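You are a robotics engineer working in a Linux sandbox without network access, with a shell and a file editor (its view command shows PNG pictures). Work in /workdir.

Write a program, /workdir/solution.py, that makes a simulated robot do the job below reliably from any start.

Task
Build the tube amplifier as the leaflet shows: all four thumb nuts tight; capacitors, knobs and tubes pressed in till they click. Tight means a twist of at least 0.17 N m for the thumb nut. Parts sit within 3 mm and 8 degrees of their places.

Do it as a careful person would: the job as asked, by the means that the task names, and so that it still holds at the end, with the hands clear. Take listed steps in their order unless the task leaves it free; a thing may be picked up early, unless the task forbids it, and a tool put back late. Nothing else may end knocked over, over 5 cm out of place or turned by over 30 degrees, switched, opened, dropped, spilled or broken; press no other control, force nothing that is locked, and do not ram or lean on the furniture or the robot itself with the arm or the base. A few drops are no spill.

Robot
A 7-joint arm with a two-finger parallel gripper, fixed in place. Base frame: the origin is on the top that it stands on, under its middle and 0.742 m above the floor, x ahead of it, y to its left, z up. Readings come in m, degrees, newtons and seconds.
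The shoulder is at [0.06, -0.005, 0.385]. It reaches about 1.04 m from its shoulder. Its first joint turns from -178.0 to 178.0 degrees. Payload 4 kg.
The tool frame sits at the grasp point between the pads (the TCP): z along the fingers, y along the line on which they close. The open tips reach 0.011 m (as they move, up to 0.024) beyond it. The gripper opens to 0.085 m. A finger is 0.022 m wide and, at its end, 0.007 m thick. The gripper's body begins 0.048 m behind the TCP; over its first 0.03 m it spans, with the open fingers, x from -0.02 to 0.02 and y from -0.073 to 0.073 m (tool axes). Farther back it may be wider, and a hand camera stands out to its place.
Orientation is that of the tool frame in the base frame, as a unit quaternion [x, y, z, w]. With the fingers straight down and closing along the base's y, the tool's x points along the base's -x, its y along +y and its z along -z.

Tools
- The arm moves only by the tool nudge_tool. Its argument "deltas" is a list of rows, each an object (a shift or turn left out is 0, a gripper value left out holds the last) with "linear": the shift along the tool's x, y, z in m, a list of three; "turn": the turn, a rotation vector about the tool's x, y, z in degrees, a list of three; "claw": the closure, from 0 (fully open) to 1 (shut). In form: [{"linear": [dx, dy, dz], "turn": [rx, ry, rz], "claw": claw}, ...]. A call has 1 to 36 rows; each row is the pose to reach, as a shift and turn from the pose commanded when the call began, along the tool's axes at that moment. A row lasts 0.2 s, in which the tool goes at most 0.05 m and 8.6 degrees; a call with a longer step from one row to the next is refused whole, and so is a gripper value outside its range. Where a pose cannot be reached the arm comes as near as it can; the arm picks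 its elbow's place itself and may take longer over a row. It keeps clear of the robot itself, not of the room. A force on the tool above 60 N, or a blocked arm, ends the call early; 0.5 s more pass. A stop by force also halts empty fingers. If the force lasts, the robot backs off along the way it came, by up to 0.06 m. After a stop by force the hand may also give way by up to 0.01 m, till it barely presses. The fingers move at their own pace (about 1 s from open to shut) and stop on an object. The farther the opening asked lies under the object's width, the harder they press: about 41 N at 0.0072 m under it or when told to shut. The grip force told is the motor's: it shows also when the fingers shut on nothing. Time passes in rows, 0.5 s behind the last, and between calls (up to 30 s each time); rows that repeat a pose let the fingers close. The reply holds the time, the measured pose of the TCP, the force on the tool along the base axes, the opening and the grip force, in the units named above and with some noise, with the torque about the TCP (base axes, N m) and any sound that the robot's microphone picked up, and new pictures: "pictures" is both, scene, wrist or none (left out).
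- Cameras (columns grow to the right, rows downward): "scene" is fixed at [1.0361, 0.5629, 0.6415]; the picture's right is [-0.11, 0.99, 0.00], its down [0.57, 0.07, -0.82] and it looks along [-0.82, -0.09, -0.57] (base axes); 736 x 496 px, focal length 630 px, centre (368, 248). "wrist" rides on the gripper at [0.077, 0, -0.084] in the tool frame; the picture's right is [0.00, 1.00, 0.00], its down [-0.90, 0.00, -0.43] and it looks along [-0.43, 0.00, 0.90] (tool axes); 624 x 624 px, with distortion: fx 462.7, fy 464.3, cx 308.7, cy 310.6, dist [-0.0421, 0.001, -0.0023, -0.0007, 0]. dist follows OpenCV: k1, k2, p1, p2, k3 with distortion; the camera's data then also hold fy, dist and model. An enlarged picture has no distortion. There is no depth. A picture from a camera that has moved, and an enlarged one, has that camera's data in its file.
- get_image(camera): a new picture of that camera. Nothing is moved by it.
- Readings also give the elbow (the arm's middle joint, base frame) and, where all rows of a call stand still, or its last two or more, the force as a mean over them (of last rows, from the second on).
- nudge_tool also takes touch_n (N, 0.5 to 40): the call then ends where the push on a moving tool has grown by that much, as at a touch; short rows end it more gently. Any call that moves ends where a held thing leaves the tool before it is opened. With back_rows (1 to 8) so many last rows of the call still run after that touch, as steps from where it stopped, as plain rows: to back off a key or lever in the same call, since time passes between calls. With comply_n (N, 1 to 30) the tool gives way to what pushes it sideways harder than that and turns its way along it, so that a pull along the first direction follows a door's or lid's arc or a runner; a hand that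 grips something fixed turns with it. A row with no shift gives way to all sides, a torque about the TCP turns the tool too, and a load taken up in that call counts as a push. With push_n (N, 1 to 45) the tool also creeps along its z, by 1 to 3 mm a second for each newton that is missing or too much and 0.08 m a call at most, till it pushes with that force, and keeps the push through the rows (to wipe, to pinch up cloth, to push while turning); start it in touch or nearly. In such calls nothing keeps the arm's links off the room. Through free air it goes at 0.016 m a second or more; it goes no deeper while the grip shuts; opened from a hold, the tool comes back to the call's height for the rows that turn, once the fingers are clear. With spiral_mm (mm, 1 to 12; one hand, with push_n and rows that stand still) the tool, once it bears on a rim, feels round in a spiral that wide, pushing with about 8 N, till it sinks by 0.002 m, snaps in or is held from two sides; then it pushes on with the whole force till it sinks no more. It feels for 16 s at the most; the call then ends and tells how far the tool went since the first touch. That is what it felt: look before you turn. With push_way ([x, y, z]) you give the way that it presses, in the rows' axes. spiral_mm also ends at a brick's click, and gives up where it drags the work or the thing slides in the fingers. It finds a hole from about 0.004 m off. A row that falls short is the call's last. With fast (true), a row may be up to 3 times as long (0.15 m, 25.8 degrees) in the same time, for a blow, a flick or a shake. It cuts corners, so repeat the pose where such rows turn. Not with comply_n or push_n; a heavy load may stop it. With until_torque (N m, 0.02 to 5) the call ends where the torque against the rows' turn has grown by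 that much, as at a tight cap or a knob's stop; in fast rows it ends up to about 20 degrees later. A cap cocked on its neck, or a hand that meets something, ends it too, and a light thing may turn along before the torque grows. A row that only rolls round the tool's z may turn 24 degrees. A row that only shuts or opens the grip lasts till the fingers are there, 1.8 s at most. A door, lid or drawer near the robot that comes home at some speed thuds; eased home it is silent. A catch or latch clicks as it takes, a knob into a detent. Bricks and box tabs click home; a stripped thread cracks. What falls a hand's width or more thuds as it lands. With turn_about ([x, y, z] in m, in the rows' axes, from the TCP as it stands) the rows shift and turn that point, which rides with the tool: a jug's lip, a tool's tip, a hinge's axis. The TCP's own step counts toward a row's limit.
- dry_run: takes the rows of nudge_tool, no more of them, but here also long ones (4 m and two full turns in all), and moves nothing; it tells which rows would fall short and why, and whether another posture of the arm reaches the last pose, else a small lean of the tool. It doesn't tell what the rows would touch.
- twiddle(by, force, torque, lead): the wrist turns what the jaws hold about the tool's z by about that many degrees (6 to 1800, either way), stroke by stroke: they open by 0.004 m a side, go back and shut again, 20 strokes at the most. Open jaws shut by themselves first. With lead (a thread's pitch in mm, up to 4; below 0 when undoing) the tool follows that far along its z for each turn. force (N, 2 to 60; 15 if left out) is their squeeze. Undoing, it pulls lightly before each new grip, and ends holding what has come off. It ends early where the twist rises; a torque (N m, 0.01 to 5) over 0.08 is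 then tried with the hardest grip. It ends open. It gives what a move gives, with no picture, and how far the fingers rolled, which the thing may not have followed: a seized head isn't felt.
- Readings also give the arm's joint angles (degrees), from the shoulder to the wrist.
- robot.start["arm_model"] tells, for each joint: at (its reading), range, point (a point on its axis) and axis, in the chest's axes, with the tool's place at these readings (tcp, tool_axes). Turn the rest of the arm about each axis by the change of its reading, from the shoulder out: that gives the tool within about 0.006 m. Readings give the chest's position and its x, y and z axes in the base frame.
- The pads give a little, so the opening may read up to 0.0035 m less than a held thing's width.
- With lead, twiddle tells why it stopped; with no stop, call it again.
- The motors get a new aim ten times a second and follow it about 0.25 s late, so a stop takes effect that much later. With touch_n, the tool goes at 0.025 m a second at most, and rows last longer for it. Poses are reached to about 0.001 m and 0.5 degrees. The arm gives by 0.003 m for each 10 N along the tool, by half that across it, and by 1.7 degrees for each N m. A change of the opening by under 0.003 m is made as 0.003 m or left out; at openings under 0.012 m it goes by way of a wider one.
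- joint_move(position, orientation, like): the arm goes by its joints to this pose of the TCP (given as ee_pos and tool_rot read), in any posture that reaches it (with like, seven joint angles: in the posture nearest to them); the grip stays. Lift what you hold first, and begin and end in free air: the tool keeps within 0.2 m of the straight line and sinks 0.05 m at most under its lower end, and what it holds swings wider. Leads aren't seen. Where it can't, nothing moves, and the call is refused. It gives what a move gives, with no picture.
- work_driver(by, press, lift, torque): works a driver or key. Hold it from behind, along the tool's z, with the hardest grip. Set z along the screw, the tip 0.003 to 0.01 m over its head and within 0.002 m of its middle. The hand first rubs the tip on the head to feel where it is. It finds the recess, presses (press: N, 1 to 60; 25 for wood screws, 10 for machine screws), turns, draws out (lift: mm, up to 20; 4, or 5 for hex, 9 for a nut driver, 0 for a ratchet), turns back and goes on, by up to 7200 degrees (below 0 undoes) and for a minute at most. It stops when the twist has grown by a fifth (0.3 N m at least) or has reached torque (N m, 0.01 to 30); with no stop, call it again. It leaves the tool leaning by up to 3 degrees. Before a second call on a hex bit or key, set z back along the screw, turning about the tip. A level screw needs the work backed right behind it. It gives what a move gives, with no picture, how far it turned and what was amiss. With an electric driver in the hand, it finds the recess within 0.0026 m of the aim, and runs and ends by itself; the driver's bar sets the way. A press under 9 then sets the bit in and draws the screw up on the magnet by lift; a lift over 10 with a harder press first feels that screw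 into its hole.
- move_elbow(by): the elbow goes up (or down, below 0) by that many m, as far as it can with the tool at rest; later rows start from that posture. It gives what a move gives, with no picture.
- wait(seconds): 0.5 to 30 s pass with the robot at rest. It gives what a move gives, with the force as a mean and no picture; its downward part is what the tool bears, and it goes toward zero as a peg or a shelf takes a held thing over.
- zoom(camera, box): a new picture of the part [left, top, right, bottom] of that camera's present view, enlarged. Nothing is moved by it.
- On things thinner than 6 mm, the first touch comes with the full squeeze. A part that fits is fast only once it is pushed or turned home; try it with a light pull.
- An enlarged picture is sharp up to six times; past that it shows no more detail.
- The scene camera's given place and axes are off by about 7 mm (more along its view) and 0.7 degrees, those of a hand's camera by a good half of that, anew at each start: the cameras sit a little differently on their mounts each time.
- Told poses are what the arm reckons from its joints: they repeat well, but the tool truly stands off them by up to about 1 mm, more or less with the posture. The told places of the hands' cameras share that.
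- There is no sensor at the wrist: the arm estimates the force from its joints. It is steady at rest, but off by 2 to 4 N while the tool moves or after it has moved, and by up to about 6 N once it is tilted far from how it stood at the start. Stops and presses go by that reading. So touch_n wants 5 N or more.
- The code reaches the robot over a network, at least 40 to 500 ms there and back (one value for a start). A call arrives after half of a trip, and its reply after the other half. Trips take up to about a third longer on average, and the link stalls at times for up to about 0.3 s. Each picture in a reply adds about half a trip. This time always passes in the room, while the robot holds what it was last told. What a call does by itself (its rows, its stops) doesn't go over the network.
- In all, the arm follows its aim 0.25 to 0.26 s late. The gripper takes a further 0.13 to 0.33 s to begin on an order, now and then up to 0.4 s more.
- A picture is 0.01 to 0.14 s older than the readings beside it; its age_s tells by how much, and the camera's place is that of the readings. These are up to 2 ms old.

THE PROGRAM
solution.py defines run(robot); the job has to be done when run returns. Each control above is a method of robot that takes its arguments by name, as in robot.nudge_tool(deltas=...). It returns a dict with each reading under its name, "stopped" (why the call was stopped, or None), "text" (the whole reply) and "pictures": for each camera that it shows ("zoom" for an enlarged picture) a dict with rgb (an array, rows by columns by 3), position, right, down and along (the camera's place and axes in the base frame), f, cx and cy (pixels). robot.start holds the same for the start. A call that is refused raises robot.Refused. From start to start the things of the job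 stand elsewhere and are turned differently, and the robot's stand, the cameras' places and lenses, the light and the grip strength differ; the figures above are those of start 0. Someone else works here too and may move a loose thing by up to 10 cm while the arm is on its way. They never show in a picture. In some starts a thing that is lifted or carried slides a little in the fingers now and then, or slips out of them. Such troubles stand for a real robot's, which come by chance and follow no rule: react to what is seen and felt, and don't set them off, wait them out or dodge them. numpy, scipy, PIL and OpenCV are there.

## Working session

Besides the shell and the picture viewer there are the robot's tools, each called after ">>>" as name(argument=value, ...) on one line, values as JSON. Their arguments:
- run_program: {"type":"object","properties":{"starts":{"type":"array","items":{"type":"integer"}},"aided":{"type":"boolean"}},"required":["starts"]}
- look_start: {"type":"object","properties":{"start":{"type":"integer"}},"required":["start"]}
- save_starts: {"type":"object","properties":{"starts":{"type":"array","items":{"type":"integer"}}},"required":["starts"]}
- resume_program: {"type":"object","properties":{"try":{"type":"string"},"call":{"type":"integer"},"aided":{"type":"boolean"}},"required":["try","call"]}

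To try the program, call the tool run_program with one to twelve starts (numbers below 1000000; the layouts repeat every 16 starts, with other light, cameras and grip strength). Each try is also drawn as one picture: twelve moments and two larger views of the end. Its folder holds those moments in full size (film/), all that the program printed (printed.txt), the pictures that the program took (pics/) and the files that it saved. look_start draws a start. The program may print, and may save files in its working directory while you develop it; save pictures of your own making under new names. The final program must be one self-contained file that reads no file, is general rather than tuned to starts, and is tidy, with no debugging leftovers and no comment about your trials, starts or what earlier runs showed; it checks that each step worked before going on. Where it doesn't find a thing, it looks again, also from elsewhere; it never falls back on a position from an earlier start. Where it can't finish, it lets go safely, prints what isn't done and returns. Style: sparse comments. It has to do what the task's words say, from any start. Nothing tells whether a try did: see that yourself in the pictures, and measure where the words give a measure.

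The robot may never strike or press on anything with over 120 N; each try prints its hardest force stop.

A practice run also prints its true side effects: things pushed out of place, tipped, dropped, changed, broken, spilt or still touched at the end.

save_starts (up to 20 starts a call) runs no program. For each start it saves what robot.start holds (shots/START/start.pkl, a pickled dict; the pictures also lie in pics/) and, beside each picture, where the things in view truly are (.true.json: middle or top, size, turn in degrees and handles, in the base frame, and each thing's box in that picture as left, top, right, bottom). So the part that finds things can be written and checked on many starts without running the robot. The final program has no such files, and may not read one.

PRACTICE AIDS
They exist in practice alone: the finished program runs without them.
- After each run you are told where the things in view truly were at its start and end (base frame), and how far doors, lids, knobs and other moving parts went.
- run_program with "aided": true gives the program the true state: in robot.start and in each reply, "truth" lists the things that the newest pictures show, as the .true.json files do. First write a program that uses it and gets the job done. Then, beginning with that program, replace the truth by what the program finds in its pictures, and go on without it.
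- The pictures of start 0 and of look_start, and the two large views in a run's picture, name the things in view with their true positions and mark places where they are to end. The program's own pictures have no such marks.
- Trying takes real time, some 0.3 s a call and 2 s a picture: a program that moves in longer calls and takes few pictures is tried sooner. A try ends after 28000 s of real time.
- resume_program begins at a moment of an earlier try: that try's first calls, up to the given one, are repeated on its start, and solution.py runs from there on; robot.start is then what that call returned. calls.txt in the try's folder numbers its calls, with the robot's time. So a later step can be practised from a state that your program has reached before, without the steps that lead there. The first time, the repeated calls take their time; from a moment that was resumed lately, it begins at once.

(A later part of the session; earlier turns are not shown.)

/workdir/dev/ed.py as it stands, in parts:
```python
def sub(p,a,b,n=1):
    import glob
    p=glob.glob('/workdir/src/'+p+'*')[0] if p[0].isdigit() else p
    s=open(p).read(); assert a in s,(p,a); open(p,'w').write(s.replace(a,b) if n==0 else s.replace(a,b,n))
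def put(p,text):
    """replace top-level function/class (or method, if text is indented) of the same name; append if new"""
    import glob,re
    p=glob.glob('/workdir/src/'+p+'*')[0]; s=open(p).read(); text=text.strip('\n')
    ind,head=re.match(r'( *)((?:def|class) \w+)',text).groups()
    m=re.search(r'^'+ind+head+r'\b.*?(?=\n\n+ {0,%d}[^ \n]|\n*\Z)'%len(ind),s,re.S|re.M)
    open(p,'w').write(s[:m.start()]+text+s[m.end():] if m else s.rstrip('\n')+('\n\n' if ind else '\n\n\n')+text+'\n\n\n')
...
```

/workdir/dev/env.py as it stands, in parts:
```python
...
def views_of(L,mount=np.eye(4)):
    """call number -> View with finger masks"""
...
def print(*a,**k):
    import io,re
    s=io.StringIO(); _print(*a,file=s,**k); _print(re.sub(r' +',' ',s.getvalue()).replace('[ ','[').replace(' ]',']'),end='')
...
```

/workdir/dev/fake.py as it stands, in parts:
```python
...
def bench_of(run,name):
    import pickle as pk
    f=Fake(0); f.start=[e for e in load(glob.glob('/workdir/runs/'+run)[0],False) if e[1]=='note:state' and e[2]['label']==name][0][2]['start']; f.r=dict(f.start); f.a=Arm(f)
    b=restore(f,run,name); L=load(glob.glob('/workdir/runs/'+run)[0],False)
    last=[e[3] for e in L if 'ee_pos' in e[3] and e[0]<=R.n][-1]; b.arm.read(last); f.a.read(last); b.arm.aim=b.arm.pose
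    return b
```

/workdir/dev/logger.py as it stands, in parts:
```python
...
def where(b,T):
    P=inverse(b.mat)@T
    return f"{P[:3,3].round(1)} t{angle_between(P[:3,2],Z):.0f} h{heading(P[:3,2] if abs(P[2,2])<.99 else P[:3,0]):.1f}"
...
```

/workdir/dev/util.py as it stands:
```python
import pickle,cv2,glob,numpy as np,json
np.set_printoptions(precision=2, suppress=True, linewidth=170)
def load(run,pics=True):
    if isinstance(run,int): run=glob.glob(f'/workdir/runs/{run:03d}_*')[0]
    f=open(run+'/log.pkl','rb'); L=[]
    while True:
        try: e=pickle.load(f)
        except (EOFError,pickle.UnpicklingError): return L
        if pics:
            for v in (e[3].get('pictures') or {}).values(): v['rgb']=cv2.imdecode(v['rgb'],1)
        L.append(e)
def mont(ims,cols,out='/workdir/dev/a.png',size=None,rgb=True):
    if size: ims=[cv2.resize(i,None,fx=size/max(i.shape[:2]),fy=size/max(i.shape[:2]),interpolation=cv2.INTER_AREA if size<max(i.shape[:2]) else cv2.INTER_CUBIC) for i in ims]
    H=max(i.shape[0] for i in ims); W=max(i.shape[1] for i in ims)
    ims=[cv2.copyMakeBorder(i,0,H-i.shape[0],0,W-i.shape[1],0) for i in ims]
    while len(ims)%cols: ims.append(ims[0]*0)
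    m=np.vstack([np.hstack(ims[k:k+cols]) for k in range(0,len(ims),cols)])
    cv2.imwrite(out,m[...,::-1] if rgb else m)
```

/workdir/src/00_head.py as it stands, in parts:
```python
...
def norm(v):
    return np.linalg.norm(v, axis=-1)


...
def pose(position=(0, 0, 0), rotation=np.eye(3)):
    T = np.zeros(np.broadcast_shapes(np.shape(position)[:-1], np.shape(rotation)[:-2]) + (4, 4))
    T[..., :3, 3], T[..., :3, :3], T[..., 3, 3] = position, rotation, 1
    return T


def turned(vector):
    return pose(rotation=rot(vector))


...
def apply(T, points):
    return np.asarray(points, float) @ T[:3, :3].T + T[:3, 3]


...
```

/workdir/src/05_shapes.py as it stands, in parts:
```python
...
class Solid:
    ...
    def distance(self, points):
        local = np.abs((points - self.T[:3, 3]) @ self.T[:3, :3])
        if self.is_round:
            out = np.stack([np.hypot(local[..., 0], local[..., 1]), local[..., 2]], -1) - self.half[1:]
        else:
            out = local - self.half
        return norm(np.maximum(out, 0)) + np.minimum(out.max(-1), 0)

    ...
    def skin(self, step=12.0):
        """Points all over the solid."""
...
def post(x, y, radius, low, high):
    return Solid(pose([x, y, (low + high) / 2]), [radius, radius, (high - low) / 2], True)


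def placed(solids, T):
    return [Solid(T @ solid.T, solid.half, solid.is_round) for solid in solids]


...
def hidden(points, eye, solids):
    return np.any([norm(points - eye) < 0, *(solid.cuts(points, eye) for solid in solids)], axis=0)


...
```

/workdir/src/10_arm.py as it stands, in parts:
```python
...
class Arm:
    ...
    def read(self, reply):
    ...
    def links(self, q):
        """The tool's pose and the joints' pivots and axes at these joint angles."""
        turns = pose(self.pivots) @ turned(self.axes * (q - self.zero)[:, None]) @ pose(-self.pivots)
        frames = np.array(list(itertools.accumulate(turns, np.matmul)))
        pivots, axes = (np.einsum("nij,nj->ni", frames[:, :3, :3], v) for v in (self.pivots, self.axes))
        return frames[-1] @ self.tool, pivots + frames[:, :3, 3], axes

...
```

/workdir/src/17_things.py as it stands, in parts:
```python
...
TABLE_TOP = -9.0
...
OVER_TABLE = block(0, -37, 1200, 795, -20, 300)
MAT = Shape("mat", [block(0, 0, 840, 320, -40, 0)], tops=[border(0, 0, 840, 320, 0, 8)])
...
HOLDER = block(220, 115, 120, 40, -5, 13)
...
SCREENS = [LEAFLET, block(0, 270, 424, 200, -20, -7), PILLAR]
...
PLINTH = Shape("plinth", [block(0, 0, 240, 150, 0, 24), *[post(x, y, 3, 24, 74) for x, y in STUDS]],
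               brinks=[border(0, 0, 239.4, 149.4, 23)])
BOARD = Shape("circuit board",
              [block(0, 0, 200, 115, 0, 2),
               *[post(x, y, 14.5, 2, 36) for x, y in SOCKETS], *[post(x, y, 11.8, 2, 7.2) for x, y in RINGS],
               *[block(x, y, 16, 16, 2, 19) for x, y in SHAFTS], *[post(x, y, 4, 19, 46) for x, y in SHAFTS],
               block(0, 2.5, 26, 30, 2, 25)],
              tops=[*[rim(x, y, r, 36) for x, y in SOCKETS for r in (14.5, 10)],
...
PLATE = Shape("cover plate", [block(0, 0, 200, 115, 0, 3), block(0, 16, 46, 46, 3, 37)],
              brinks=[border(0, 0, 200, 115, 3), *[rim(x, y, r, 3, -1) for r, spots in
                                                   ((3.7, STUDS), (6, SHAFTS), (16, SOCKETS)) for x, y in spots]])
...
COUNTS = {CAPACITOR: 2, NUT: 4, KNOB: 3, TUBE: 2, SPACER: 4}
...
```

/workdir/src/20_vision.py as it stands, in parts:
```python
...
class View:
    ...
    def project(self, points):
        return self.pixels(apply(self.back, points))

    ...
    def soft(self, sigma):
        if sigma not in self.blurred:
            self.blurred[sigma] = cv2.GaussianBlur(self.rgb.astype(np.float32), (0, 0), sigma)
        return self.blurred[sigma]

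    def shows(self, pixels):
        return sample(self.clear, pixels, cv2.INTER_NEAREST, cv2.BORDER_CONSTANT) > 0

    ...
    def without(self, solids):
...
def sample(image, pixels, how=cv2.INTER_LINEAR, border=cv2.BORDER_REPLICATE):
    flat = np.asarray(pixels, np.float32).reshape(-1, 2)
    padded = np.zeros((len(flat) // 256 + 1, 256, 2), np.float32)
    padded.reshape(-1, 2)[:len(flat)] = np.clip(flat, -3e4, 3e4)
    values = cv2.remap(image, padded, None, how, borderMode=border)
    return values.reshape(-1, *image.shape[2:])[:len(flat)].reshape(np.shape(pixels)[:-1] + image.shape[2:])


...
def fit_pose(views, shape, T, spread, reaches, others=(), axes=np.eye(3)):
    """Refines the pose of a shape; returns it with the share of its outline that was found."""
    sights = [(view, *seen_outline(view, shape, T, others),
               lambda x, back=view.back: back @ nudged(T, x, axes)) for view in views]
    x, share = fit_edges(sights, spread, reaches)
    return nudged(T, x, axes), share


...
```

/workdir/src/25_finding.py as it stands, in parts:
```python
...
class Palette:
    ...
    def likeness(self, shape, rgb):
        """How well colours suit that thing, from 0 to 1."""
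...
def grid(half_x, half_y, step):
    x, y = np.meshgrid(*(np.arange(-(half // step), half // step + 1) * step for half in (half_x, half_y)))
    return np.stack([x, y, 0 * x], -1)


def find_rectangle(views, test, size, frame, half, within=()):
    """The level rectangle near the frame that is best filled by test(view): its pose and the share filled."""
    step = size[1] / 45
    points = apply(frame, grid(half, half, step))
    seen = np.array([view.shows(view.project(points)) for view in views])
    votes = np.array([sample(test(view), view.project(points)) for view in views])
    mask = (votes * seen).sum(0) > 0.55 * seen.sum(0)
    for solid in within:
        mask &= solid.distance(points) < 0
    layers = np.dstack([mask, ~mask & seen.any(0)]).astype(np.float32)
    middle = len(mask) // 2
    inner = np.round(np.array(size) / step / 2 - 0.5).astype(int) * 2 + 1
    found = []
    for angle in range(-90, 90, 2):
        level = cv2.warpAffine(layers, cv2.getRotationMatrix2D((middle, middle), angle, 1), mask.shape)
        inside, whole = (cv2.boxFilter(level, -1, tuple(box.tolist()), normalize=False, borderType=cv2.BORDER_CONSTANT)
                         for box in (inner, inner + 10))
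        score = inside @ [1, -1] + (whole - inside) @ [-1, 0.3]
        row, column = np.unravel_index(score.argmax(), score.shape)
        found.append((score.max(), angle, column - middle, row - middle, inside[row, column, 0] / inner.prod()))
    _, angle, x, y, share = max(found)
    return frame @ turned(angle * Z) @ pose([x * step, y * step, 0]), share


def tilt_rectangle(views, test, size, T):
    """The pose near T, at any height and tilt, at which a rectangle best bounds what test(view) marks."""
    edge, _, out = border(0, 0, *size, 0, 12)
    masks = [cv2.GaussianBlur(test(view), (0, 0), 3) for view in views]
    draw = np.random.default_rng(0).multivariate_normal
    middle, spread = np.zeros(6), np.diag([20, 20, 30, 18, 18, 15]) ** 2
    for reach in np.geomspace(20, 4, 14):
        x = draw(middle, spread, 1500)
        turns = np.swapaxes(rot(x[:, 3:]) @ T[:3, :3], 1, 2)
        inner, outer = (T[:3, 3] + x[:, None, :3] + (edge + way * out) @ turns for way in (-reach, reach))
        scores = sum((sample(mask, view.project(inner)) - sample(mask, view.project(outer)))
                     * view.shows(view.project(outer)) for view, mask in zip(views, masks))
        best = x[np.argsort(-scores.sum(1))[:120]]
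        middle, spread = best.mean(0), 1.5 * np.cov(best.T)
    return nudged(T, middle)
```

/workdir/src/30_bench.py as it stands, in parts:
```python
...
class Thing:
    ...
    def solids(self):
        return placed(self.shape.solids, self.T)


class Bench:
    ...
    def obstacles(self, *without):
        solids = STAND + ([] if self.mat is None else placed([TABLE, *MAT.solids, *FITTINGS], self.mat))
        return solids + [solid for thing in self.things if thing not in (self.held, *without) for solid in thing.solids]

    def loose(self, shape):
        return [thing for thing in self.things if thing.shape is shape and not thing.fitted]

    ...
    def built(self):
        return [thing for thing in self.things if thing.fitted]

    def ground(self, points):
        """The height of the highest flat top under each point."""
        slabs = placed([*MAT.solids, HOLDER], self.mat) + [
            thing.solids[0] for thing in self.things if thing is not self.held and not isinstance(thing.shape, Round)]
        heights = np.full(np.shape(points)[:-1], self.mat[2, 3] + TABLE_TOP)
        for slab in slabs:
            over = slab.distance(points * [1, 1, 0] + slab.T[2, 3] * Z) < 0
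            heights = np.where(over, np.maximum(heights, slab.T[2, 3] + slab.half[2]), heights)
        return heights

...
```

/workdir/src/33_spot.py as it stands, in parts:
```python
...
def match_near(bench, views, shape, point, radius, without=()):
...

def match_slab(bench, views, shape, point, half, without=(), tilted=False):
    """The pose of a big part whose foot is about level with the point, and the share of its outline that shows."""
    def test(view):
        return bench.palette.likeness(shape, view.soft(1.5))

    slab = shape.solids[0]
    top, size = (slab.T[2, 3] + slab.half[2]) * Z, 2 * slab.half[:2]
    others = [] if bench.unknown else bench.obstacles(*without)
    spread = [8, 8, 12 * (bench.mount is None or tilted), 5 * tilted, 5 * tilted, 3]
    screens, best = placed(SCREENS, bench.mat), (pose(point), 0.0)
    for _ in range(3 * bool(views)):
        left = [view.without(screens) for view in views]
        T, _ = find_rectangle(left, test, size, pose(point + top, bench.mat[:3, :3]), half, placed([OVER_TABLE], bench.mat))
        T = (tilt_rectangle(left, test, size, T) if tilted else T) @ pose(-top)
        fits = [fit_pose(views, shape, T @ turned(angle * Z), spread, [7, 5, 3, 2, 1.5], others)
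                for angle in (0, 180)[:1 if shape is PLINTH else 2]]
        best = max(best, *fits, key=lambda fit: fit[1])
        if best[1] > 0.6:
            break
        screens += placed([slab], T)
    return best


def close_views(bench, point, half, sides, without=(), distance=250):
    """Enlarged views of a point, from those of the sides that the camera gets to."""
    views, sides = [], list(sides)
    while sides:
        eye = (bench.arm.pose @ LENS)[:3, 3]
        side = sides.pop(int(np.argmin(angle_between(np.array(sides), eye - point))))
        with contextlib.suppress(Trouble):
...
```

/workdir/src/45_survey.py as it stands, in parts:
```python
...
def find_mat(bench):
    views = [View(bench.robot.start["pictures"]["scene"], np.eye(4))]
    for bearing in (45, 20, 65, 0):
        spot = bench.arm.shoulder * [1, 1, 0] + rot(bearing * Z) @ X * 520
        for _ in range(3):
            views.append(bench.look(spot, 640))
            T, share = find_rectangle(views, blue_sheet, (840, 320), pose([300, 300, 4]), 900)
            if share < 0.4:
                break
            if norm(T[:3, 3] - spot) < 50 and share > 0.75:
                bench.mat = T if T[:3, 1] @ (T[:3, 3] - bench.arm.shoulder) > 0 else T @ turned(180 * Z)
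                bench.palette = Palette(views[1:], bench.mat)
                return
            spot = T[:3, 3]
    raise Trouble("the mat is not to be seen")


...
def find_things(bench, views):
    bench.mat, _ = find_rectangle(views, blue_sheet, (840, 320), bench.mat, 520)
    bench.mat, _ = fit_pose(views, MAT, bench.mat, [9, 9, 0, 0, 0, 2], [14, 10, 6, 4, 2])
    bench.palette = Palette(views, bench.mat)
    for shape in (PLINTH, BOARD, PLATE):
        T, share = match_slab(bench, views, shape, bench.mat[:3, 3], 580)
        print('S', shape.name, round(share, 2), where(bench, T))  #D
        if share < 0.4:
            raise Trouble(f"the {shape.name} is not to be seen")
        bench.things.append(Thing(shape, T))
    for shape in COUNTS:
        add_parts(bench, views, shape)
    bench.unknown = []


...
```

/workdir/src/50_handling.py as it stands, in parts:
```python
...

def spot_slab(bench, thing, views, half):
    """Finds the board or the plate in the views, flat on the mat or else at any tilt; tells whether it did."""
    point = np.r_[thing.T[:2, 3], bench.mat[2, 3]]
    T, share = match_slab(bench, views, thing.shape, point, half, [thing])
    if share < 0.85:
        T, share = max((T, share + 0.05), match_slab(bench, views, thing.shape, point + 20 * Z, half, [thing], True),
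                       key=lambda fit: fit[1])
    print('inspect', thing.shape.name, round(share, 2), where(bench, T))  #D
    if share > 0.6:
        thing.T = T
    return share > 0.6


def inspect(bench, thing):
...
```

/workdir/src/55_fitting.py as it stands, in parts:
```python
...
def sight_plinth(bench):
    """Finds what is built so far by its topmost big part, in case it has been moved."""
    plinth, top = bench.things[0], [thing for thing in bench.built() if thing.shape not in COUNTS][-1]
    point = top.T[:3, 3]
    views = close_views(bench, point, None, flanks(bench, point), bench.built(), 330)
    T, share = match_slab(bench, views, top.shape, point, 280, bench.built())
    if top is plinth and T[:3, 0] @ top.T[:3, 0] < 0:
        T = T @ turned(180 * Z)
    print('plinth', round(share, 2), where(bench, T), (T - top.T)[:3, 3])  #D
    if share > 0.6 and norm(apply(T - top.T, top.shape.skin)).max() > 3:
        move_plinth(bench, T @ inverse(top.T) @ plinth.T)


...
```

View /workdir/dev/a.png

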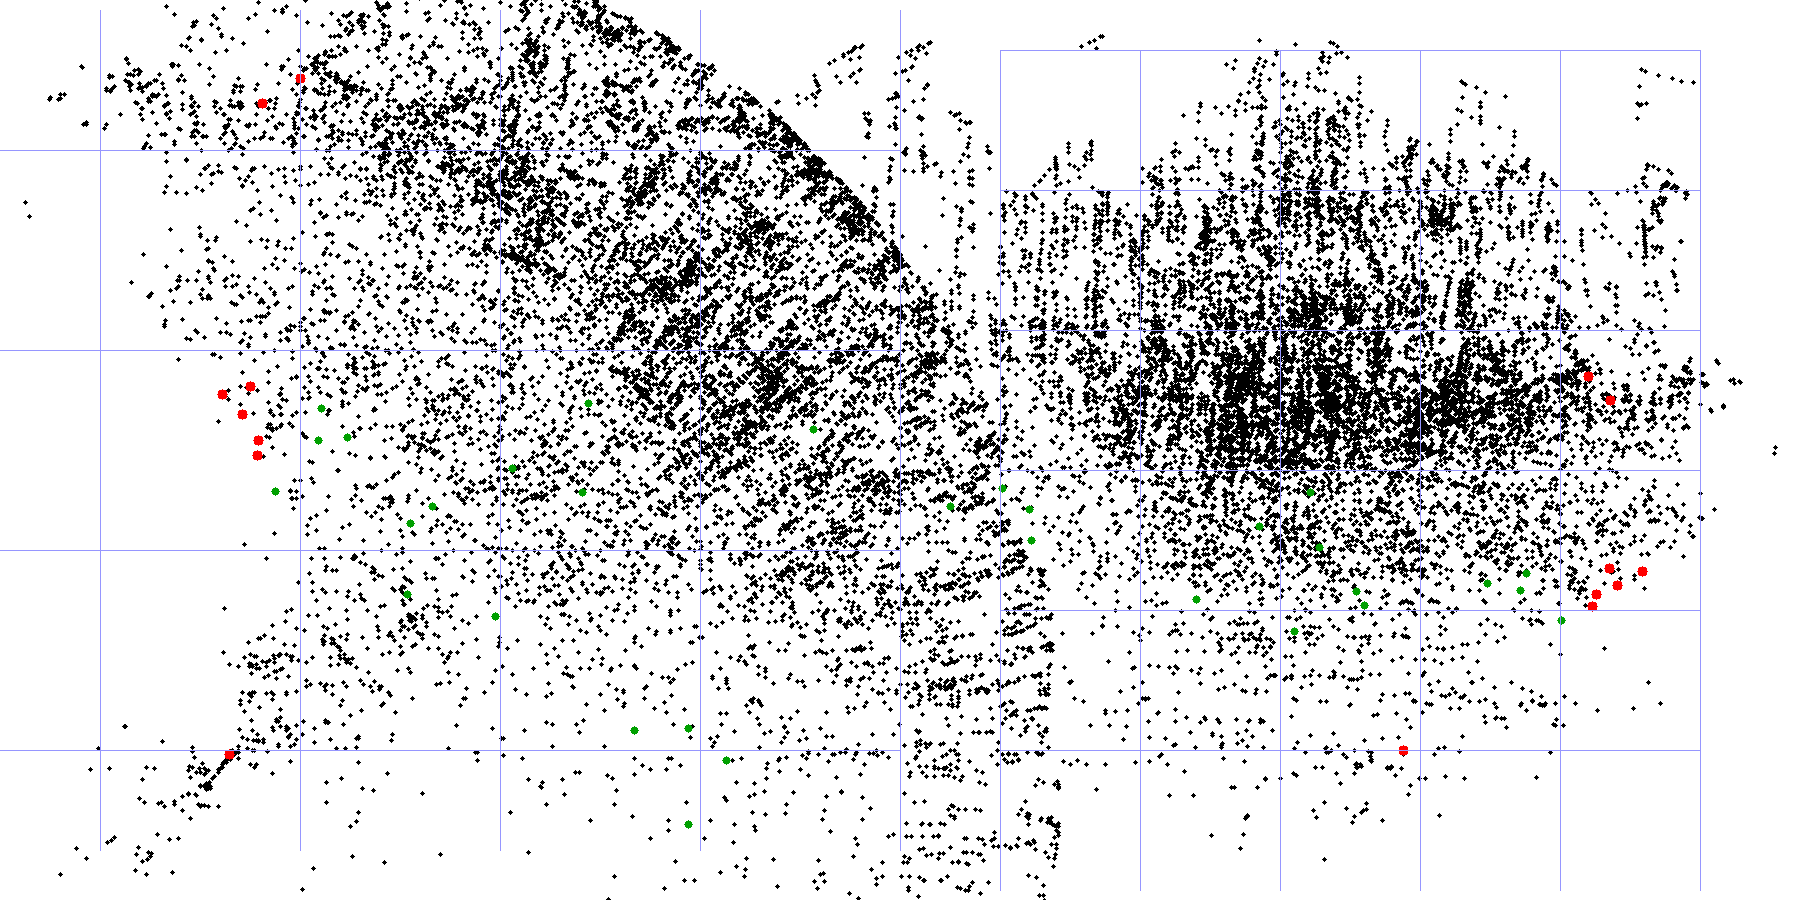

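```bash
cd /workdir; export OMP_NUM_THREADS=1; cat > dev/t.py <<'EOF'
from env import *
import types
G=[];B=[]
for run in sorted(glob.glob('runs/0[12]*')):
    try: L=load(run,False)
    except Exception: continue
    if 'arm_model' in L[0][3] and 'ee_pos' in L[0][3]: a=Arm(types.SimpleNamespace(start=L[0][3]))
    for e in L:
        t=e[3].get('text','')
        if 'elbow' in e[3] and e[3]['elbow'][0]<.14:
            q=np.array(e[3]['joint angles']); p=a.links(q)[1]; f=np.r_[np.linspace(p[1],p[3],12),np.linspace(p[3],p[5],12)]
            bad='near the robot' in t or 'leant' in t
            if not bad: G.append(f)
            elif q[1]<30 and q[0]>80: B.append(f)
G=np.array(G);B=np.array(B); print(G.shape,B.shape)
res=[]
for c in itertools.product(range(-80,21,10),range(110,200,10),range(700,950,20)):
    g=np.sort(norm(G-c).min(1)); b=norm(B-c).min(1)
    res.append((int((g<b.max()).sum()),c,b.round(),g[:4].round()))
res.sort(key=lambda r:r[0])
for r in res[:8]: print(r)
for s in (post(-45,160,38,100,900),post(-45,160,38,760,900)):
    g=np.sort(s.distance(G).min(1)); print(s.distance(B).min(1),g[:10],g[[30,100,300]])
EOF
python3 dev/t.py
```

```text
(1814, 24, 3) (5, 24, 3)
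(17, (20, 180, 840), array([94., 91., 87., 84., 87.]), array([80., 84., 84., 85.]))
(17, (20, 190, 860), array([111., 109., 105., 103., 105.]), array([97., 99., 103., 103.]))
(18, (10, 180, 840), array([100., 98., 93., 90., 92.]), array([85., 89., 90., 90.]))
(18, (10, 190, 860), array([116., 115., 110., 107., 110.]), array([104., 105., 107., 107.]))
(18, (10, 190, 880), array([133., 130., 127., 125., 128.]), array([117., 121., 125., 125.]))
(18, (20, 180, 820), array([78., 79., 72., 68., 70.]), array([64., 67., 68., 68.]))
(19, (10, 180, 860), array([116., 111., 109., 107., 109.]), array([102., 105., 107., 107.]))
(19, (20, 160, 800), array([69., 64., 59., 56., 58.]), array([48., 56., 56., 57.]))
[79.44 86.62 77.33 54.98 60.55] [9.27 9.83 25.01 25.66 27.85 27.85 28.22 29.78 32.85 32.96] [43.48 51.58 63.9]
[83.57 86.62 77.87 57.31 62.45] [53.23 55.97 55.97 55.97 57.2 57.31 59.28 59.5 62.02 62.16] [70.83 89.46 118.79]
```

```bash
cd /workdir; export OMP_NUM_THREADS=1; cp -r src bak/src_ctx5; cat dev/ed.py; cat > dev/e.py <<'EOF'
exec(open('dev/ed.py').read())
put('33','''def match_slab(bench, views, shape, point, half, without=(), tilted=False):
    """The pose of a big part whose foot is about level with the point, and how well the views bear it out."""
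    slab, screens = shape.solids[0], placed(SCREENS, bench.mat)
    top, size = (slab.T[2, 3] + slab.half[2]) * Z, 2 * slab.half[:2]
    masks = [bench.palette.likeness(shape, view.soft(1.5)) for view in views]
    others = [] if bench.unknown else bench.obstacles(*without)
    spread = [8, 8, 12 * (bench.mount is None or tilted), 5 * tilted, 5 * tilted, 3]

    def refined(start):
        T, share = fit_pose(views, shape, start, spread, [7, 5, 3, 2, 1.5], others)
        face = apply(T, top + grid(*slab.half[:2] - 4, 6).reshape(-1, 3))
        coloured = [np.mean(sample(mask, view.project(face)) * view.shows(view.project(face))
                            * ~hidden(face, view.eye, others + placed(shape.solids, T)))
                    for view, mask in zip(views, masks)]
        match_slab.seen = max(coloured, default=0)  #D
        return T, share * min(4 * max(coloured, default=0), 1)

    fits = [refined(thing.T) for thing in without if tilted] or [(pose(point), 0.0)]
    for _ in range(3 * (bool(views) and fits[0][1] < 0.85)):
        left = [view.without(screens) for view in views]
        T, _ = find_rectangle(left, masks, size, pose(point + top, bench.mat[:3, :3]), half,
                              placed([OVER_TABLE], bench.mat))
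        T = (tilt_rectangle(left, masks, size, T) if tilted else T) @ pose(-top)
        fits += [refined(T @ turned(angle * Z)) for angle in (0, 180)[:1 if shape is PLINTH else 2]]
        if max(share for _, share in fits) > 0.6:
            break
        screens += placed([slab], T)
    return max(fits, key=lambda fit: fit[1])
''')
sub('25','''def find_rectangle(views, test, size, frame, half, within=()):
    """The level rectangle near the frame that is best filled by test(view): its pose and the share filled."""''','''def find_rectangle(views, masks, size, frame, half, within=()):
    """The level rectangle near the frame that the views' masks fill best: its pose and the share filled."""''')
sub('25','[sample(test(view), view.project(points)) for view in views]','[sample(mask, view.project(points)) for view, mask in zip(views, masks)]')
sub('25','def tilt_rectangle(views, test, size, T):','def tilt_rectangle(views, masks, size, T):')
sub('25',"what test(view) marks.","what the views' masks mark.")
sub('25','[cv2.GaussianBlur(test(view), (0, 0), 3) for view in views]','[cv2.GaussianBlur(mask, (0, 0), 3) for mask in masks]')
sub('45','find_rectangle(views, blue_sheet, (840, 320), pose(','find_rectangle(views, map(blue_sheet, views), (840, 320), pose(')
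sub('45','find_rectangle(views, blue_sheet, (840, 320), bench','find_rectangle(views, map(blue_sheet, views), (840, 320), bench')
EOF
python3 dev/e.py; grep -h -A6 "INJECT cover\|INJECT circ" runs/029_start8[289]/out.txt | grep "INJECT\|inspect" | cut -c1-150
```

```text
def sub(p,a,b,n=1):
    import glob
    p=glob.glob('/workdir/src/'+p+'*')[0] if p[0].isdigit() else p
    s=open(p).read(); assert a in s,(p,a); open(p,'w').write(s.replace(a,b) if n==0 else s.replace(a,b,n))
def put(p,text):
    """replace top-level function/class (or method, if text is indented) of the same name; append if new"""
    import glob,re
    p=glob.glob('/workdir/src/'+p+'*')[0]; s=open(p).read(); text=text.strip('\n')
    ind,head=re.match(r'( *)((?:def|class) \w+)',text).groups()
    m=re.search(r'^'+ind+head+r'\b.*?(?=\n\n+ {0,%d}[^ \n]|\n*\Z)'%len(ind),s,re.S|re.M)
    open(p,'w').write(s[:m.start()]+text+s[m.end():] if m else s.rstrip('\n')+('\n\n' if ind else '\n\n\n')+text+'\n\n\n')
def drop(p,head,ind=''):
    import glob,re
    p=glob.glob('/workdir/src/'+p+'*')[0]; s=open(p).read()
    m=re.search(r'^'+ind+head+r'\b.*?\n\n+(?= {0,%d}[^ \n]|\Z)'%len(ind),s,re.S|re.M); open(p,'w').write(s[:m.start()]+s[m.end():])
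INJECT circuit board [-73.7 9.8 103.8] t0 h-0.2 60
inspect circuit board 0.53 [-49.4 216.7 0.] t0 h0.1
inspect circuit board 0.49 [-114.2 213. 0.] t0 h0.2
INJECT cover plate [39.4 -8.4 105.2] t0 h0.0 518
inspect cover plate 0.97 [138. 8.9 39.] t22 h2.6
 JOINTS 1 [20. 44. -0. 83. -13. 43. -43.] inspect cover plate 0.99 [137.7 8.9 39.5] t22 h2.1
INJECT circuit board [-148.6 29.7 94.6] t0 h0.0 64
inspect circuit board 0.99 [-224.8 41.8 0.] t0 h-2.3
INJECT cover plate [40.4 -7.9 128.] t0 h0.1 433
 JOINTS 1 [28. 27. -0. 92. -9. 53. -54.] inspect cover plate 0.99 [130. 13.3 40.7] t24 h-4.1
inspect cover plate 1.0 [129.8 13.3 40.8] t24 h-4.5
INJECT circuit board [-73.9 9.6 101.5] t0 h0.1 89
inspect circuit board 0.51 [43.6 215.1 0.] t0 h0.8
inspect circuit board 0.51 [-152.4 176.3 329.9] t21 h169.8
INJECT cover plate [-0.2 -9.6 109.1] t0 h0.1 472
inspect cover plate 0.99 [32.6 -3.3 76.2] t9 h113.6
inspect cover plate 1.0 [32.7 -3.4 76.5] t9 h113.8
```

```bash
cd /workdir; export OMP_NUM_THREADS=1; sed -n '/INJECT circ/,/== capa/p' runs/029_start82/out.txt runs/029_start89/out.txt | grep -v "^ >" | cut -c1-140; cat > dev/slab.py <<'EOF'
from fake import *
import time
CASES=[('029_start78','17a',62,71,BOARD),('029_start84','17a',66,166,BOARD),('029_start86','17a',68,180,BOARD),('029_start86','17abc',190,245,BOARD),('029_start82','17a',62,92,BOARD),('029_start82','10a',520,532,PLATE),('029_start88','10a',435,450,PLATE),('029_start89','10a',474,486,PLATE)]
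rng=np.random.default_rng(0); P=print
for run,label,a,b_,shape in CASES[int(sys.argv[1])::2]:
    print=lambda *a,**k:0
    b=bench_of(run,label); L=load('runs/'+run); V=views_of(L,b.mount); ns=[n for n in V if a<=n<=b_ and V[n].focal[0]<500]
    t=b.loose(shape)[0]; T0=t.T.copy()
    ok=spot_slab(b,t,[V[n] for n in ns[:14]],400); true=t.T; P(run,shape.name,ok,where(b,true),len(ns))
    out=[]
    for i in range(0,len(ns)-1,2 if len(ns)<20 else 4):
        vs=[V[n] for n in ns[i:i+2]]; vis=[np.mean(v.shows(v.project(apply(true,shape.solids[0].skin())))) for v in vs]
        t.T=T0; t0=time.time(); ok=spot_slab(b,t,vs,260); e=norm(apply(t.T-true,shape.skin)).max()
        out.append(f"{ns[i]}:{vis[0]:.1f}/{vis[1]:.1f} {'%.1f'%e if ok else '-'} {time.time()-t0:.0f}s")
    P('   ',' | '.join(out))
EOF
python3 dev/slab.py 0 > /tmp/a & python3 dev/slab.py 1; wait; cat /tmp/a
```

```text
INJECT circuit board [-73.7 9.8 103.8] t0 h-0.2 60
TROUBLE 60 circuit board: injected
== circuit board (0, 0) t 114.0
STATE 17a call 62
inspect circuit board 0.53 [-49.4 216.7 0.] t0 h0.1
STATE seek70 call 70
inspect circuit board 0.49 [-114.2 213. 0.] t0 h0.2
STATE seek74 call 74
inspect circuit board 0.95 [-112.8 24.6 56.3] t35 h-168.6
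 JOINTS 1 [21. 30. -0. 104. -13. 39. -43.] plinth 0.48 [86.9 -9.7 -0.] t0 h0.0 [86.72 -4.37 0.]
inspect circuit board 0.46 [-113.8 31.9 -10.5] t53 h-125.0
STATE seek86 call 86
inspect circuit board 0.57 [-113.6 213.8 0.] t0 h0.0
STATE seek90 call 90
inspect circuit board 0.97 [-113. 24.8 56.6] t35 h-168.6
inspect circuit board 0.85 [-113.1 24.7 56.4] t34 h-168.3
 take 20 4.2 0.97 [-0.08 -0.06]  lag [0.1 -0.9 -0.7] gap 26.0 44.2 [-0.1 0.8 2.9]
 grip 0.94 [0.2 0. 0.] [-0.2 -0. 0.] ERR?
 grip 0.99 [-0.1 0. -0.] [-0. -0.1 -0.] ERR[0.2 -0. 0.3] 0.2
 lag [0.5 -0.1 0.7]  > [0.1 0.4 0.1] F [-3. -0.3 -2.7] T [-0.03, -0.23, 0.06] 26.0 stopped in row 3: touch
 seat 0.98 [0.4 0.7 -0.] 0.0 home ERR[-0.4 -0.9 -0.6] 0.1
== capacitor (21, 43) t 211.4
INJECT circuit board [-73.9 9.6 101.5] t0 h0.1 89
TROUBLE 89 circuit board: injected
== circuit board (0, 0) t 195.0
STATE 17a call 91
inspect circuit board 0.51 [43.6 215.1 0.] t0 h0.8
STATE seek99 call 99
inspect circuit board 0.51 [-152.4 176.3 329.9] t21 h169.8
STATE seek103 call 103
inspect circuit board 0.99 [-107.1 -2.9 57.5] t31 h-68.7
plinth 0.93 [0.4 -9.9 -0.] t0 h0.0 [-0.18 0.07 0.]
inspect circuit board 0.98 [-106.7 -3. 57.8] t31 h-68.7
 take 10 2.0 1.0 [-0.24 -0.41]  lag [0. 0.3 -0.1] gap 26.0 39.9 [1.2 -0.6 0.3]
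 grip 0.99 [-0.3 -0.1 -0.3] [0. -0.3 -0.1] ERR?
 grip 1.0 [0. 0. 0.] [-0. 0.1 -0.] ERR[0.7 -0.4 0.2] 0.5
 lag [0.5 -0.3 0.3]  > [0.2 0.5 0.1] F [-0.5 -2. -1.5] T [0.25, -0.03, 0.0] 26.0 stopped in row 36: touch
 seat 0.99 [-0. 0.6 0.] 0.0 home ERR[0. -0.8 -0.5] 0.5
== capacitor (21, 43) t 283.7Traceback (most recent call last):
  File "/workdir/dev/slab.py", line 9, in <module>
    ok=spot_slab(b,t,[V[n] for n in ns[:14]],400); true=t.T; P(run,shape.name,ok,where(b,true),len(ns))
  File "ALL", line 1504, in spot_slab
NameError: name 'where' is not defined. Did you mean: 'share'?
Traceback (most recent call last):
  File "/workdir/dev/slab.py", line 9, in <module>
    ok=spot_slab(b,t,[V[n] for n in ns[:14]],400); true=t.T; P(run,shape.name,ok,where(b,true),len(ns))
  File "ALL", line 1504, in spot_slab
NameError: name 'where' is not defined. Did you mean: 'share'?
```

```bash
cd /workdir; export OMP_NUM_THREADS=1; head -8 dev/kin.py dev/surv.py | cut -c1-200; cat >> dev/fake.py <<'EOF'

import env as E
E.R=R; E.where=where; E.off=lambda *a:''; E.save=lambda *a:0
def quiet(): E.print=lambda *a,**k:0
EOF
sed -i 's/    print=lambda \*a,\*\*k:0/    quiet()/' dev/slab.py; python3 dev/slab.py 0 > /tmp/a & python3 dev/slab.py 1; wait; cat /tmp/a
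```

```text
==> dev/kin.py <==
# kinematic run of the whole build on random layouts:  kin.py seed0 seed1   (seed<16: the real layout)
from fake import *
import env,time,traceback
res=pickle.load(open('dev/fits.pkl','rb')); E=env; LOG=[]
E.R=R; R.n=0; E.where=where; E.off=lambda *a:''; E.brief=lambda *a:0; E.save=lambda *a:0
import os
E.print=lambda *a,**k:(LOG.append(' '.join(map(str,a))),os.environ.get('V') and (print(LOG[-1]),sys.stdout.flush()))
Fake.wait=lambda s,**k:s.r

==> dev/surv.py <==
# offline replay of the survey on logged wide views
from fake import *
import env
for k in ('where','off','R'): setattr(env,k,globals()[k])
env.print=lambda *a,**k:0
for run in sorted(sum((glob.glob('runs/'+a) for a in sys.argv[1:]),[])):
    L=load(run); f=Fake(0); f.start=L[0][3]; b=Bench(f); M=true_frame(f); b.mat=M.copy()
    first=notes(L,'state')[0][0]; V=views_of(L)
029_start84 circuit board True [-57. 2.6 54.5] t31 h-87.1 44
 68:1.0/1.0 - 2s | 76:1.0/1.0 - 2s | 86:0.7/0.4 - 2s | 94:0.0/0.0 - 1s | 102:0.9/1.0 0.3 1s | 113:0.4/0.3 - 1s | 121:0.0/0.8 - 1s | 129:1.0/1.0 - 1s | 142:0.6/0.4 - 2s | 150:0.0/0.0 - 2s | 158:0.9/1.0 0.3 1s
029_start86 circuit board True [-96.8 0.2 54.2] t31 h-85.4 22
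 192:1.0/1.0 - 2s | 200:0.8/0.8 - 2s | 212:0.0/0.0 - 1s | 220:1.0/0.7 0.6 1s | 230:0.9/1.0 - 1s | 243:0.0/0.2 137.1 1s
029_start82 cover plate True [137.8 8.9 39.3] t22 h2.2 6
 522:0.9/1.0 0.6 1s | 526:1.0/0.8 0.6 1s | 530:1.0/1.0 0.3 1s
029_start89 cover plate True [32.7 -3.4 76.4] t9 h113.9 6
 476:1.0/1.0 0.3 1s | 480:1.0/1.0 0.2 1s | 484:1.0/0.8 0.5 1s
029_start78 circuit board True [-56.8 6. 54.1] t31 h-90.9 4
 64:0.9/1.0 0.7 1s | 68:1.0/0.9 - 2s
029_start86 circuit board True [-115.4 4.1 52.7] t32 h-163.4 53
 70:0.8/0.4 0.8 1s | 78:1.0/1.0 - 2s | 86:0.9/0.4 0.1 1s | 94:0.0/0.0 - 1s | 102:0.6/1.0 - 1s | 110:1.0/0.9 0.3 2s | 118:0.0/0.0 - 1s | 126:1.0/0.6 - 2s | 136:0.9/1.0 - 2s | 148:0.4/0.3 - 1s | 156:0.0/0.7 - 2s | 164:1.0/1.0 - 2s | 172:1.0/1.0 0.5 1s
029_start82 circuit board True [-113.1 24.8 56.5] t34 h-168.5 15
 64:1.0/1.0 - 2s | 68:1.0/1.0 - 2s | 72:1.0/1.0 - 2s | 76:1.0/1.0 - 2s | 80:1.0/1.0 0.4 2s | 84:1.0/1.0 - 2s | 88:1.0/1.0 0.4 2s
029_start88 cover plate True [129.9 13.3 40.8] t24 h-4.3 6
 439:0.9/1.0 0.3 1s | 443:1.0/0.8 0.4 1s | 447:1.0/1.0 0.2 1s
```

```bash
cd /workdir; export OMP_NUM_THREADS=1; cat > dev/e.py <<'EOF'
exec(open('dev/ed.py').read())
put('25','''def find_rectangle(views, masks, size, frame, half, within=(), blank=0.0):
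    """The level rectangle near the frame that the views' masks fill best: its pose and the share filled.

    blank is how much a part of it that no view shows counts against it.
    """
    step = size[1] / 45
    points = apply(frame, grid(half, half, step))
    seen = np.array([view.shows(view.project(points)) for view in views])
    votes = np.array([sample(mask, view.project(points)) for view, mask in zip(views, masks)])
    mask = (votes * seen).sum(0) > 0.55 * seen.sum(0)
    for solid in within:
        mask &= solid.distance(points) < 0
    layers = np.dstack([mask, ~mask & seen.any(0)]).astype(np.float32)
    middle = len(mask) // 2
    inner = np.round(np.array(size) / step / 2 - 0.5).astype(int) * 2 + 1
    found = []
    for angle in range(-90, 90, 2):
        level = cv2.warpAffine(layers, cv2.getRotationMatrix2D((middle, middle), angle, 1), mask.shape)
        inside, whole = (cv2.boxFilter(level, -1, tuple(box.tolist()), normalize=False, borderType=cv2.BORDER_CONSTANT)
                         for box in (inner, inner + 10))
        score = inside @ [blank + 1, blank - 1] + (whole - inside) @ [-1, 0.3]
        row, column = np.unravel_index(score.argmax(), score.shape)
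        found.append((score.max(), angle, column - middle, row - middle, inside[row, column, 0] / inner.prod()))
    _, angle, x, y, share = max(found)
    return frame @ turned(angle * Z) @ pose([x * step, y * step, 0]), share
''')
sub('33','''    fits = [refined(thing.T) for thing in without if tilted] or [(pose(point), 0.0)]
    for _ in range(3 * (bool(views) and fits[0][1] < 0.85)):
        left = [view.without(screens) for view in views]
        T, _ = find_rectangle(left, masks, size, pose(point + top, bench.mat[:3, :3]), half,
                              placed([OVER_TABLE], bench.mat))
        T = (tilt_rectangle(left, masks, size, T) if tilted else T) @ pose(-top)
        fits += [refined(T @ turned(angle * Z)) for angle in (0, 180)[:1 if shape is PLINTH else 2]]
        if max(share for _, share in fits) > 0.6:
            break
        screens += placed([slab], T)
''','''    fits = [(pose(point), 0.0), *map(refined, hints)]
    for _ in range(3):
        if not views or max(share for _, share in fits) > 0.6:
            break
        left = [view.without(screens) for view in views]
        T, _ = find_rectangle(left, masks, size, pose(point + top, bench.mat[:3, :3]), half,
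                              placed([OVER_TABLE], bench.mat), 0.6 * tilted)
        T = (tilt_rectangle(left, masks, size, T) if tilted else T) @ pose(-top)
        fits += [refined(T @ turned(angle * Z)) for angle in (0, 180)[:1 if shape is PLINTH else 2]]
        screens += placed([slab], T)
''')
sub('33','without=(), tilted=False):','without=(), tilted=False, hints=()):')
put('50','''def spot_slab(bench, thing, views, half):
    """Finds the board or the plate in the views, flat on the mat or else at any tilt; tells whether it did."""
    point = np.r_[thing.T[:2, 3], bench.mat[2, 3]]
    T, share = match_slab(bench, views, thing.shape, point, half, [thing])
    for rise, hints in ((45, [thing.T]), (15, []), (70, [])):
        if share < 0.85:
            fit = match_slab(bench, views, thing.shape, point + rise * Z, half, [thing], True, hints)
            T, share = fit if fit[1] > share + 0.05 else (T, share)
    print('inspect', thing.shape.name, round(share, 2), where(bench, T))  #D
    if share > 0.65:
        thing.T = T
    return share > 0.65
''')
sub('55','T, share = match_slab(bench, views, top.shape, point, 280, bench.built())','T, share = match_slab(bench, views, top.shape, point, 280, bench.built(), hints=[top.T])')
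EOF
python3 dev/e.py;  python3 dev/slab.py 0 > /tmp/a & python3 dev/slab.py 1; wait; cat /tmp/a; grep -h "inspect c[io]" runs/02[4-7]*/out.txt | sed 's/.*inspect//' | awk '{print $2,$3}' | sort | uniq -c | tr '\n' ';'
```

```text
029_start84 circuit board True [-57. 2.6 54.5] t31 h-87.1 44
 68:1.0/1.0 0.3 1s | 76:1.0/1.0 0.2 1s | 86:0.7/0.4 - 4s | 94:0.0/0.0 - 4s | 102:0.9/1.0 0.3 1s | 113:0.4/0.3 - 4s | 121:0.0/0.8 - 4s | 129:1.0/1.0 0.5 1s | 142:0.6/0.4 7.6 3s | 150:0.0/0.0 - 3s | 158:0.9/1.0 0.3 1s
029_start86 circuit board True [-96.8 0.2 54.2] t31 h-85.4 22
 192:1.0/1.0 0.3 1s | 200:0.8/0.8 - 4s | 212:0.0/0.0 - 3s | 220:1.0/0.7 0.6 1s | 230:0.9/1.0 0.5 1s | 243:0.0/0.2 135.5 1s
029_start82 cover plate True [137.8 8.9 39.3] t22 h2.2 6
 522:0.9/1.0 0.6 1s | 526:1.0/0.8 0.6 1s | 530:1.0/1.0 0.3 1s
029_start89 cover plate True [32.7 -3.4 76.4] t9 h113.9 6
 476:1.0/1.0 0.3 1s | 480:1.0/1.0 0.2 1s | 484:1.0/0.8 0.5 1s
029_start78 circuit board True [-56.8 6. 54.1] t31 h-90.9 4
 64:0.9/1.0 0.7 1s | 68:1.0/0.9 0.3 1s
029_start86 circuit board True [-115.4 4.1 52.7] t32 h-163.4 53
 70:0.8/0.4 0.8 1s | 78:1.0/1.0 0.2 1s | 86:0.9/0.4 0.1 1s | 94:0.0/0.0 - 3s | 102:0.6/1.0 0.3 1s | 110:1.0/0.9 0.3 1s | 118:0.0/0.0 - 3s | 126:1.0/0.6 0.5 1s | 136:0.9/1.0 0.3 1s | 148:0.4/0.3 - 4s | 156:0.0/0.7 - 4s | 164:1.0/1.0 0.2 1s | 172:1.0/1.0 0.5 1s
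029_start82 circuit board True [-113.1 24.8 56.5] t34 h-168.5 15
 64:1.0/1.0 0.2 1s | 68:1.0/1.0 0.4 1s | 72:1.0/1.0 0.8 1s | 76:1.0/1.0 0.7 3s | 80:1.0/1.0 0.4 1s | 84:1.0/1.0 0.4 1s | 88:1.0/1.0 0.4 1s
029_start88 cover plate True [129.9 13.3 40.8] t24 h-4.3 6
 439:0.9/1.0 0.3 1s | 443:1.0/0.8 0.4 1s | 447:1.0/1.0 0.2 1s
      1 board 0.88;      2 board 0.97;     11 board 0.98;     16 board 0.99;      1 board 1.0;      1 plate 0.91;      2 plate 0.96;      5 plate 0.97;      2 plate 0.98;      5 plate 0.99;     30 plate 1.0;
```

```bash
cd /workdir; export OMP_NUM_THREADS=1; cat > dev/e.py <<'EOF'
exec(open('dev/ed.py').read())
sub('33','min(4 * max(coloured','min(3 * max(coloured')
sub('33','for _, share in fits) > 0.6:','for _, share in fits) > 0.72:')
put('30','''    def ground(self, points):
        """The height of the highest flat top under each point."""
        heights = np.full(np.shape(points)[:-1], self.mat[2, 3] + TABLE_TOP)
        for top in placed([*MAT.solids, HOLDER], self.mat) + self.tops():
            over = top.distance(points * [1, 1, 0] + top.T[2, 3] * Z) < 0
            heights = np.where(over, np.maximum(heights, top.T[2, 3] + top.half[2]), heights)
        return heights
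''')
sub('30','''    def ground(self, points):''','''    def tops(self):
        """The solids of the big parts that a small part can lie on."""
        return [solid for thing in self.things if thing is not self.held and thing.shape not in COUNTS
                for solid in thing.solids if solid.half[0] > 11]

    def ground(self, points):''')
put('33','''def perches(bench):
    """Points over the narrow tops of the big parts, where a part that fell does not stand out by its colour."""
    points = np.concatenate([apply(top.T, (grid(*top.half[:2] - 8, 15) + top.half[2] * Z).reshape(-1, 3))
                             for top in bench.tops() if top.half[0] < 50])
    return points[points[:, 2] > bench.ground(points) - 1] + 8 * Z
''')
EOF
python3 dev/e.py; cat > dev/perch.py <<'EOF'
from fake import *
import time
quiet()
for run,label,ns in (('029_start82','9a',(577,588)),('029_start89','9a',(529,540)),('029_start88','14a',(313,330))):
    try: b=bench_of(run,label)
    except Exception: print([e[2]['label'] for e in load('runs/'+run,False) if e[1]=='note:state']); continue
    L=load('runs/'+run); V=views_of(L,b.mount); vs=[V[n] for n in V if ns[0]<=n<=ns[1] and V[n].focal[0]<500]
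    print(run,[v.n for v in vs]); b.things=[t for t in b.things if t.fitted or t.shape not in COUNTS]
    for shape in COUNTS:
        out=[]; t0=time.time()
        for p in perches(b):
            s,T=match_near(b,vs,shape,p,12-shape.core)
            if s>.25: out.append(f'{s:.2f} {where(b,T)}')
        print('  ',shape.name,round(time.time()-t0),out)
EOF
python3 dev/perch.py
```

```text
029_start82 [579, 581, 587]
 capacitor 12 []
 thumb nut 10 ['0.52 [-3.6 -7.3 103.9] t0 h2.9', '0.52 [-3.6 -7.3 103.9] t0 h2.9', '0.34 [-5.4 -5.2 107.8] t11 h-120.2', '0.41 [-4.6 -6.3 105.8] t6 h2.6', '0.27 [4.8 26. 76.3] t99 h79.0']
 knob 9 ['0.37 [53.7 7.9 76.8] t45 h153.9', '0.35 [-55.9 6.2 77.4] t39 h114.5']
 tube 46 []
 spacer 9 []
029_start89 [531, 533, 539]
 capacitor 15 []
 thumb nut 12 ['0.63 [-58.8 12. 72.8] t0 h-33.5', '0.30 [-6.3 -2. 111.6] t66 h-90.5', '0.30 [-6.4 -2. 111.6] t66 h-90.5', '0.30 [-6.4 -2.1 111.4] t66 h-90.5', '0.30 [-6.4 -2. 111.6] t66 h-90.5', '0.30 [-6.1 28.2 79.1] t85 h-96.4', '0.42 [-5.8 28.6 75.8] t101 h80.4']
 knob 11 ['0.32 [54.3 6.8 78.5] t74 h142.2', '0.26 [-7.4 -17.3 113.3] t64 h-90.4', '0.25 [-7.7 -17.4 112.9] t64 h-90.5']
 tube 47 []
 spacer 13 []
['17', '17a', '16', '16a', 'seek133', 'seek145', '15', '14', '13', '12', '12a', 'seek321', '11', '10', '10a', '9', '9a', 'seek498', 'seek506', '8', '7', '6', '5', '5a', 'seek672', '4', '3', '2', 'noway791', 'noway795', 'noway795', 'noway795', 'seek795', 'seek807', 'noway815', 'noway815', 'noway815', 'seek836', '2a', '1']
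```

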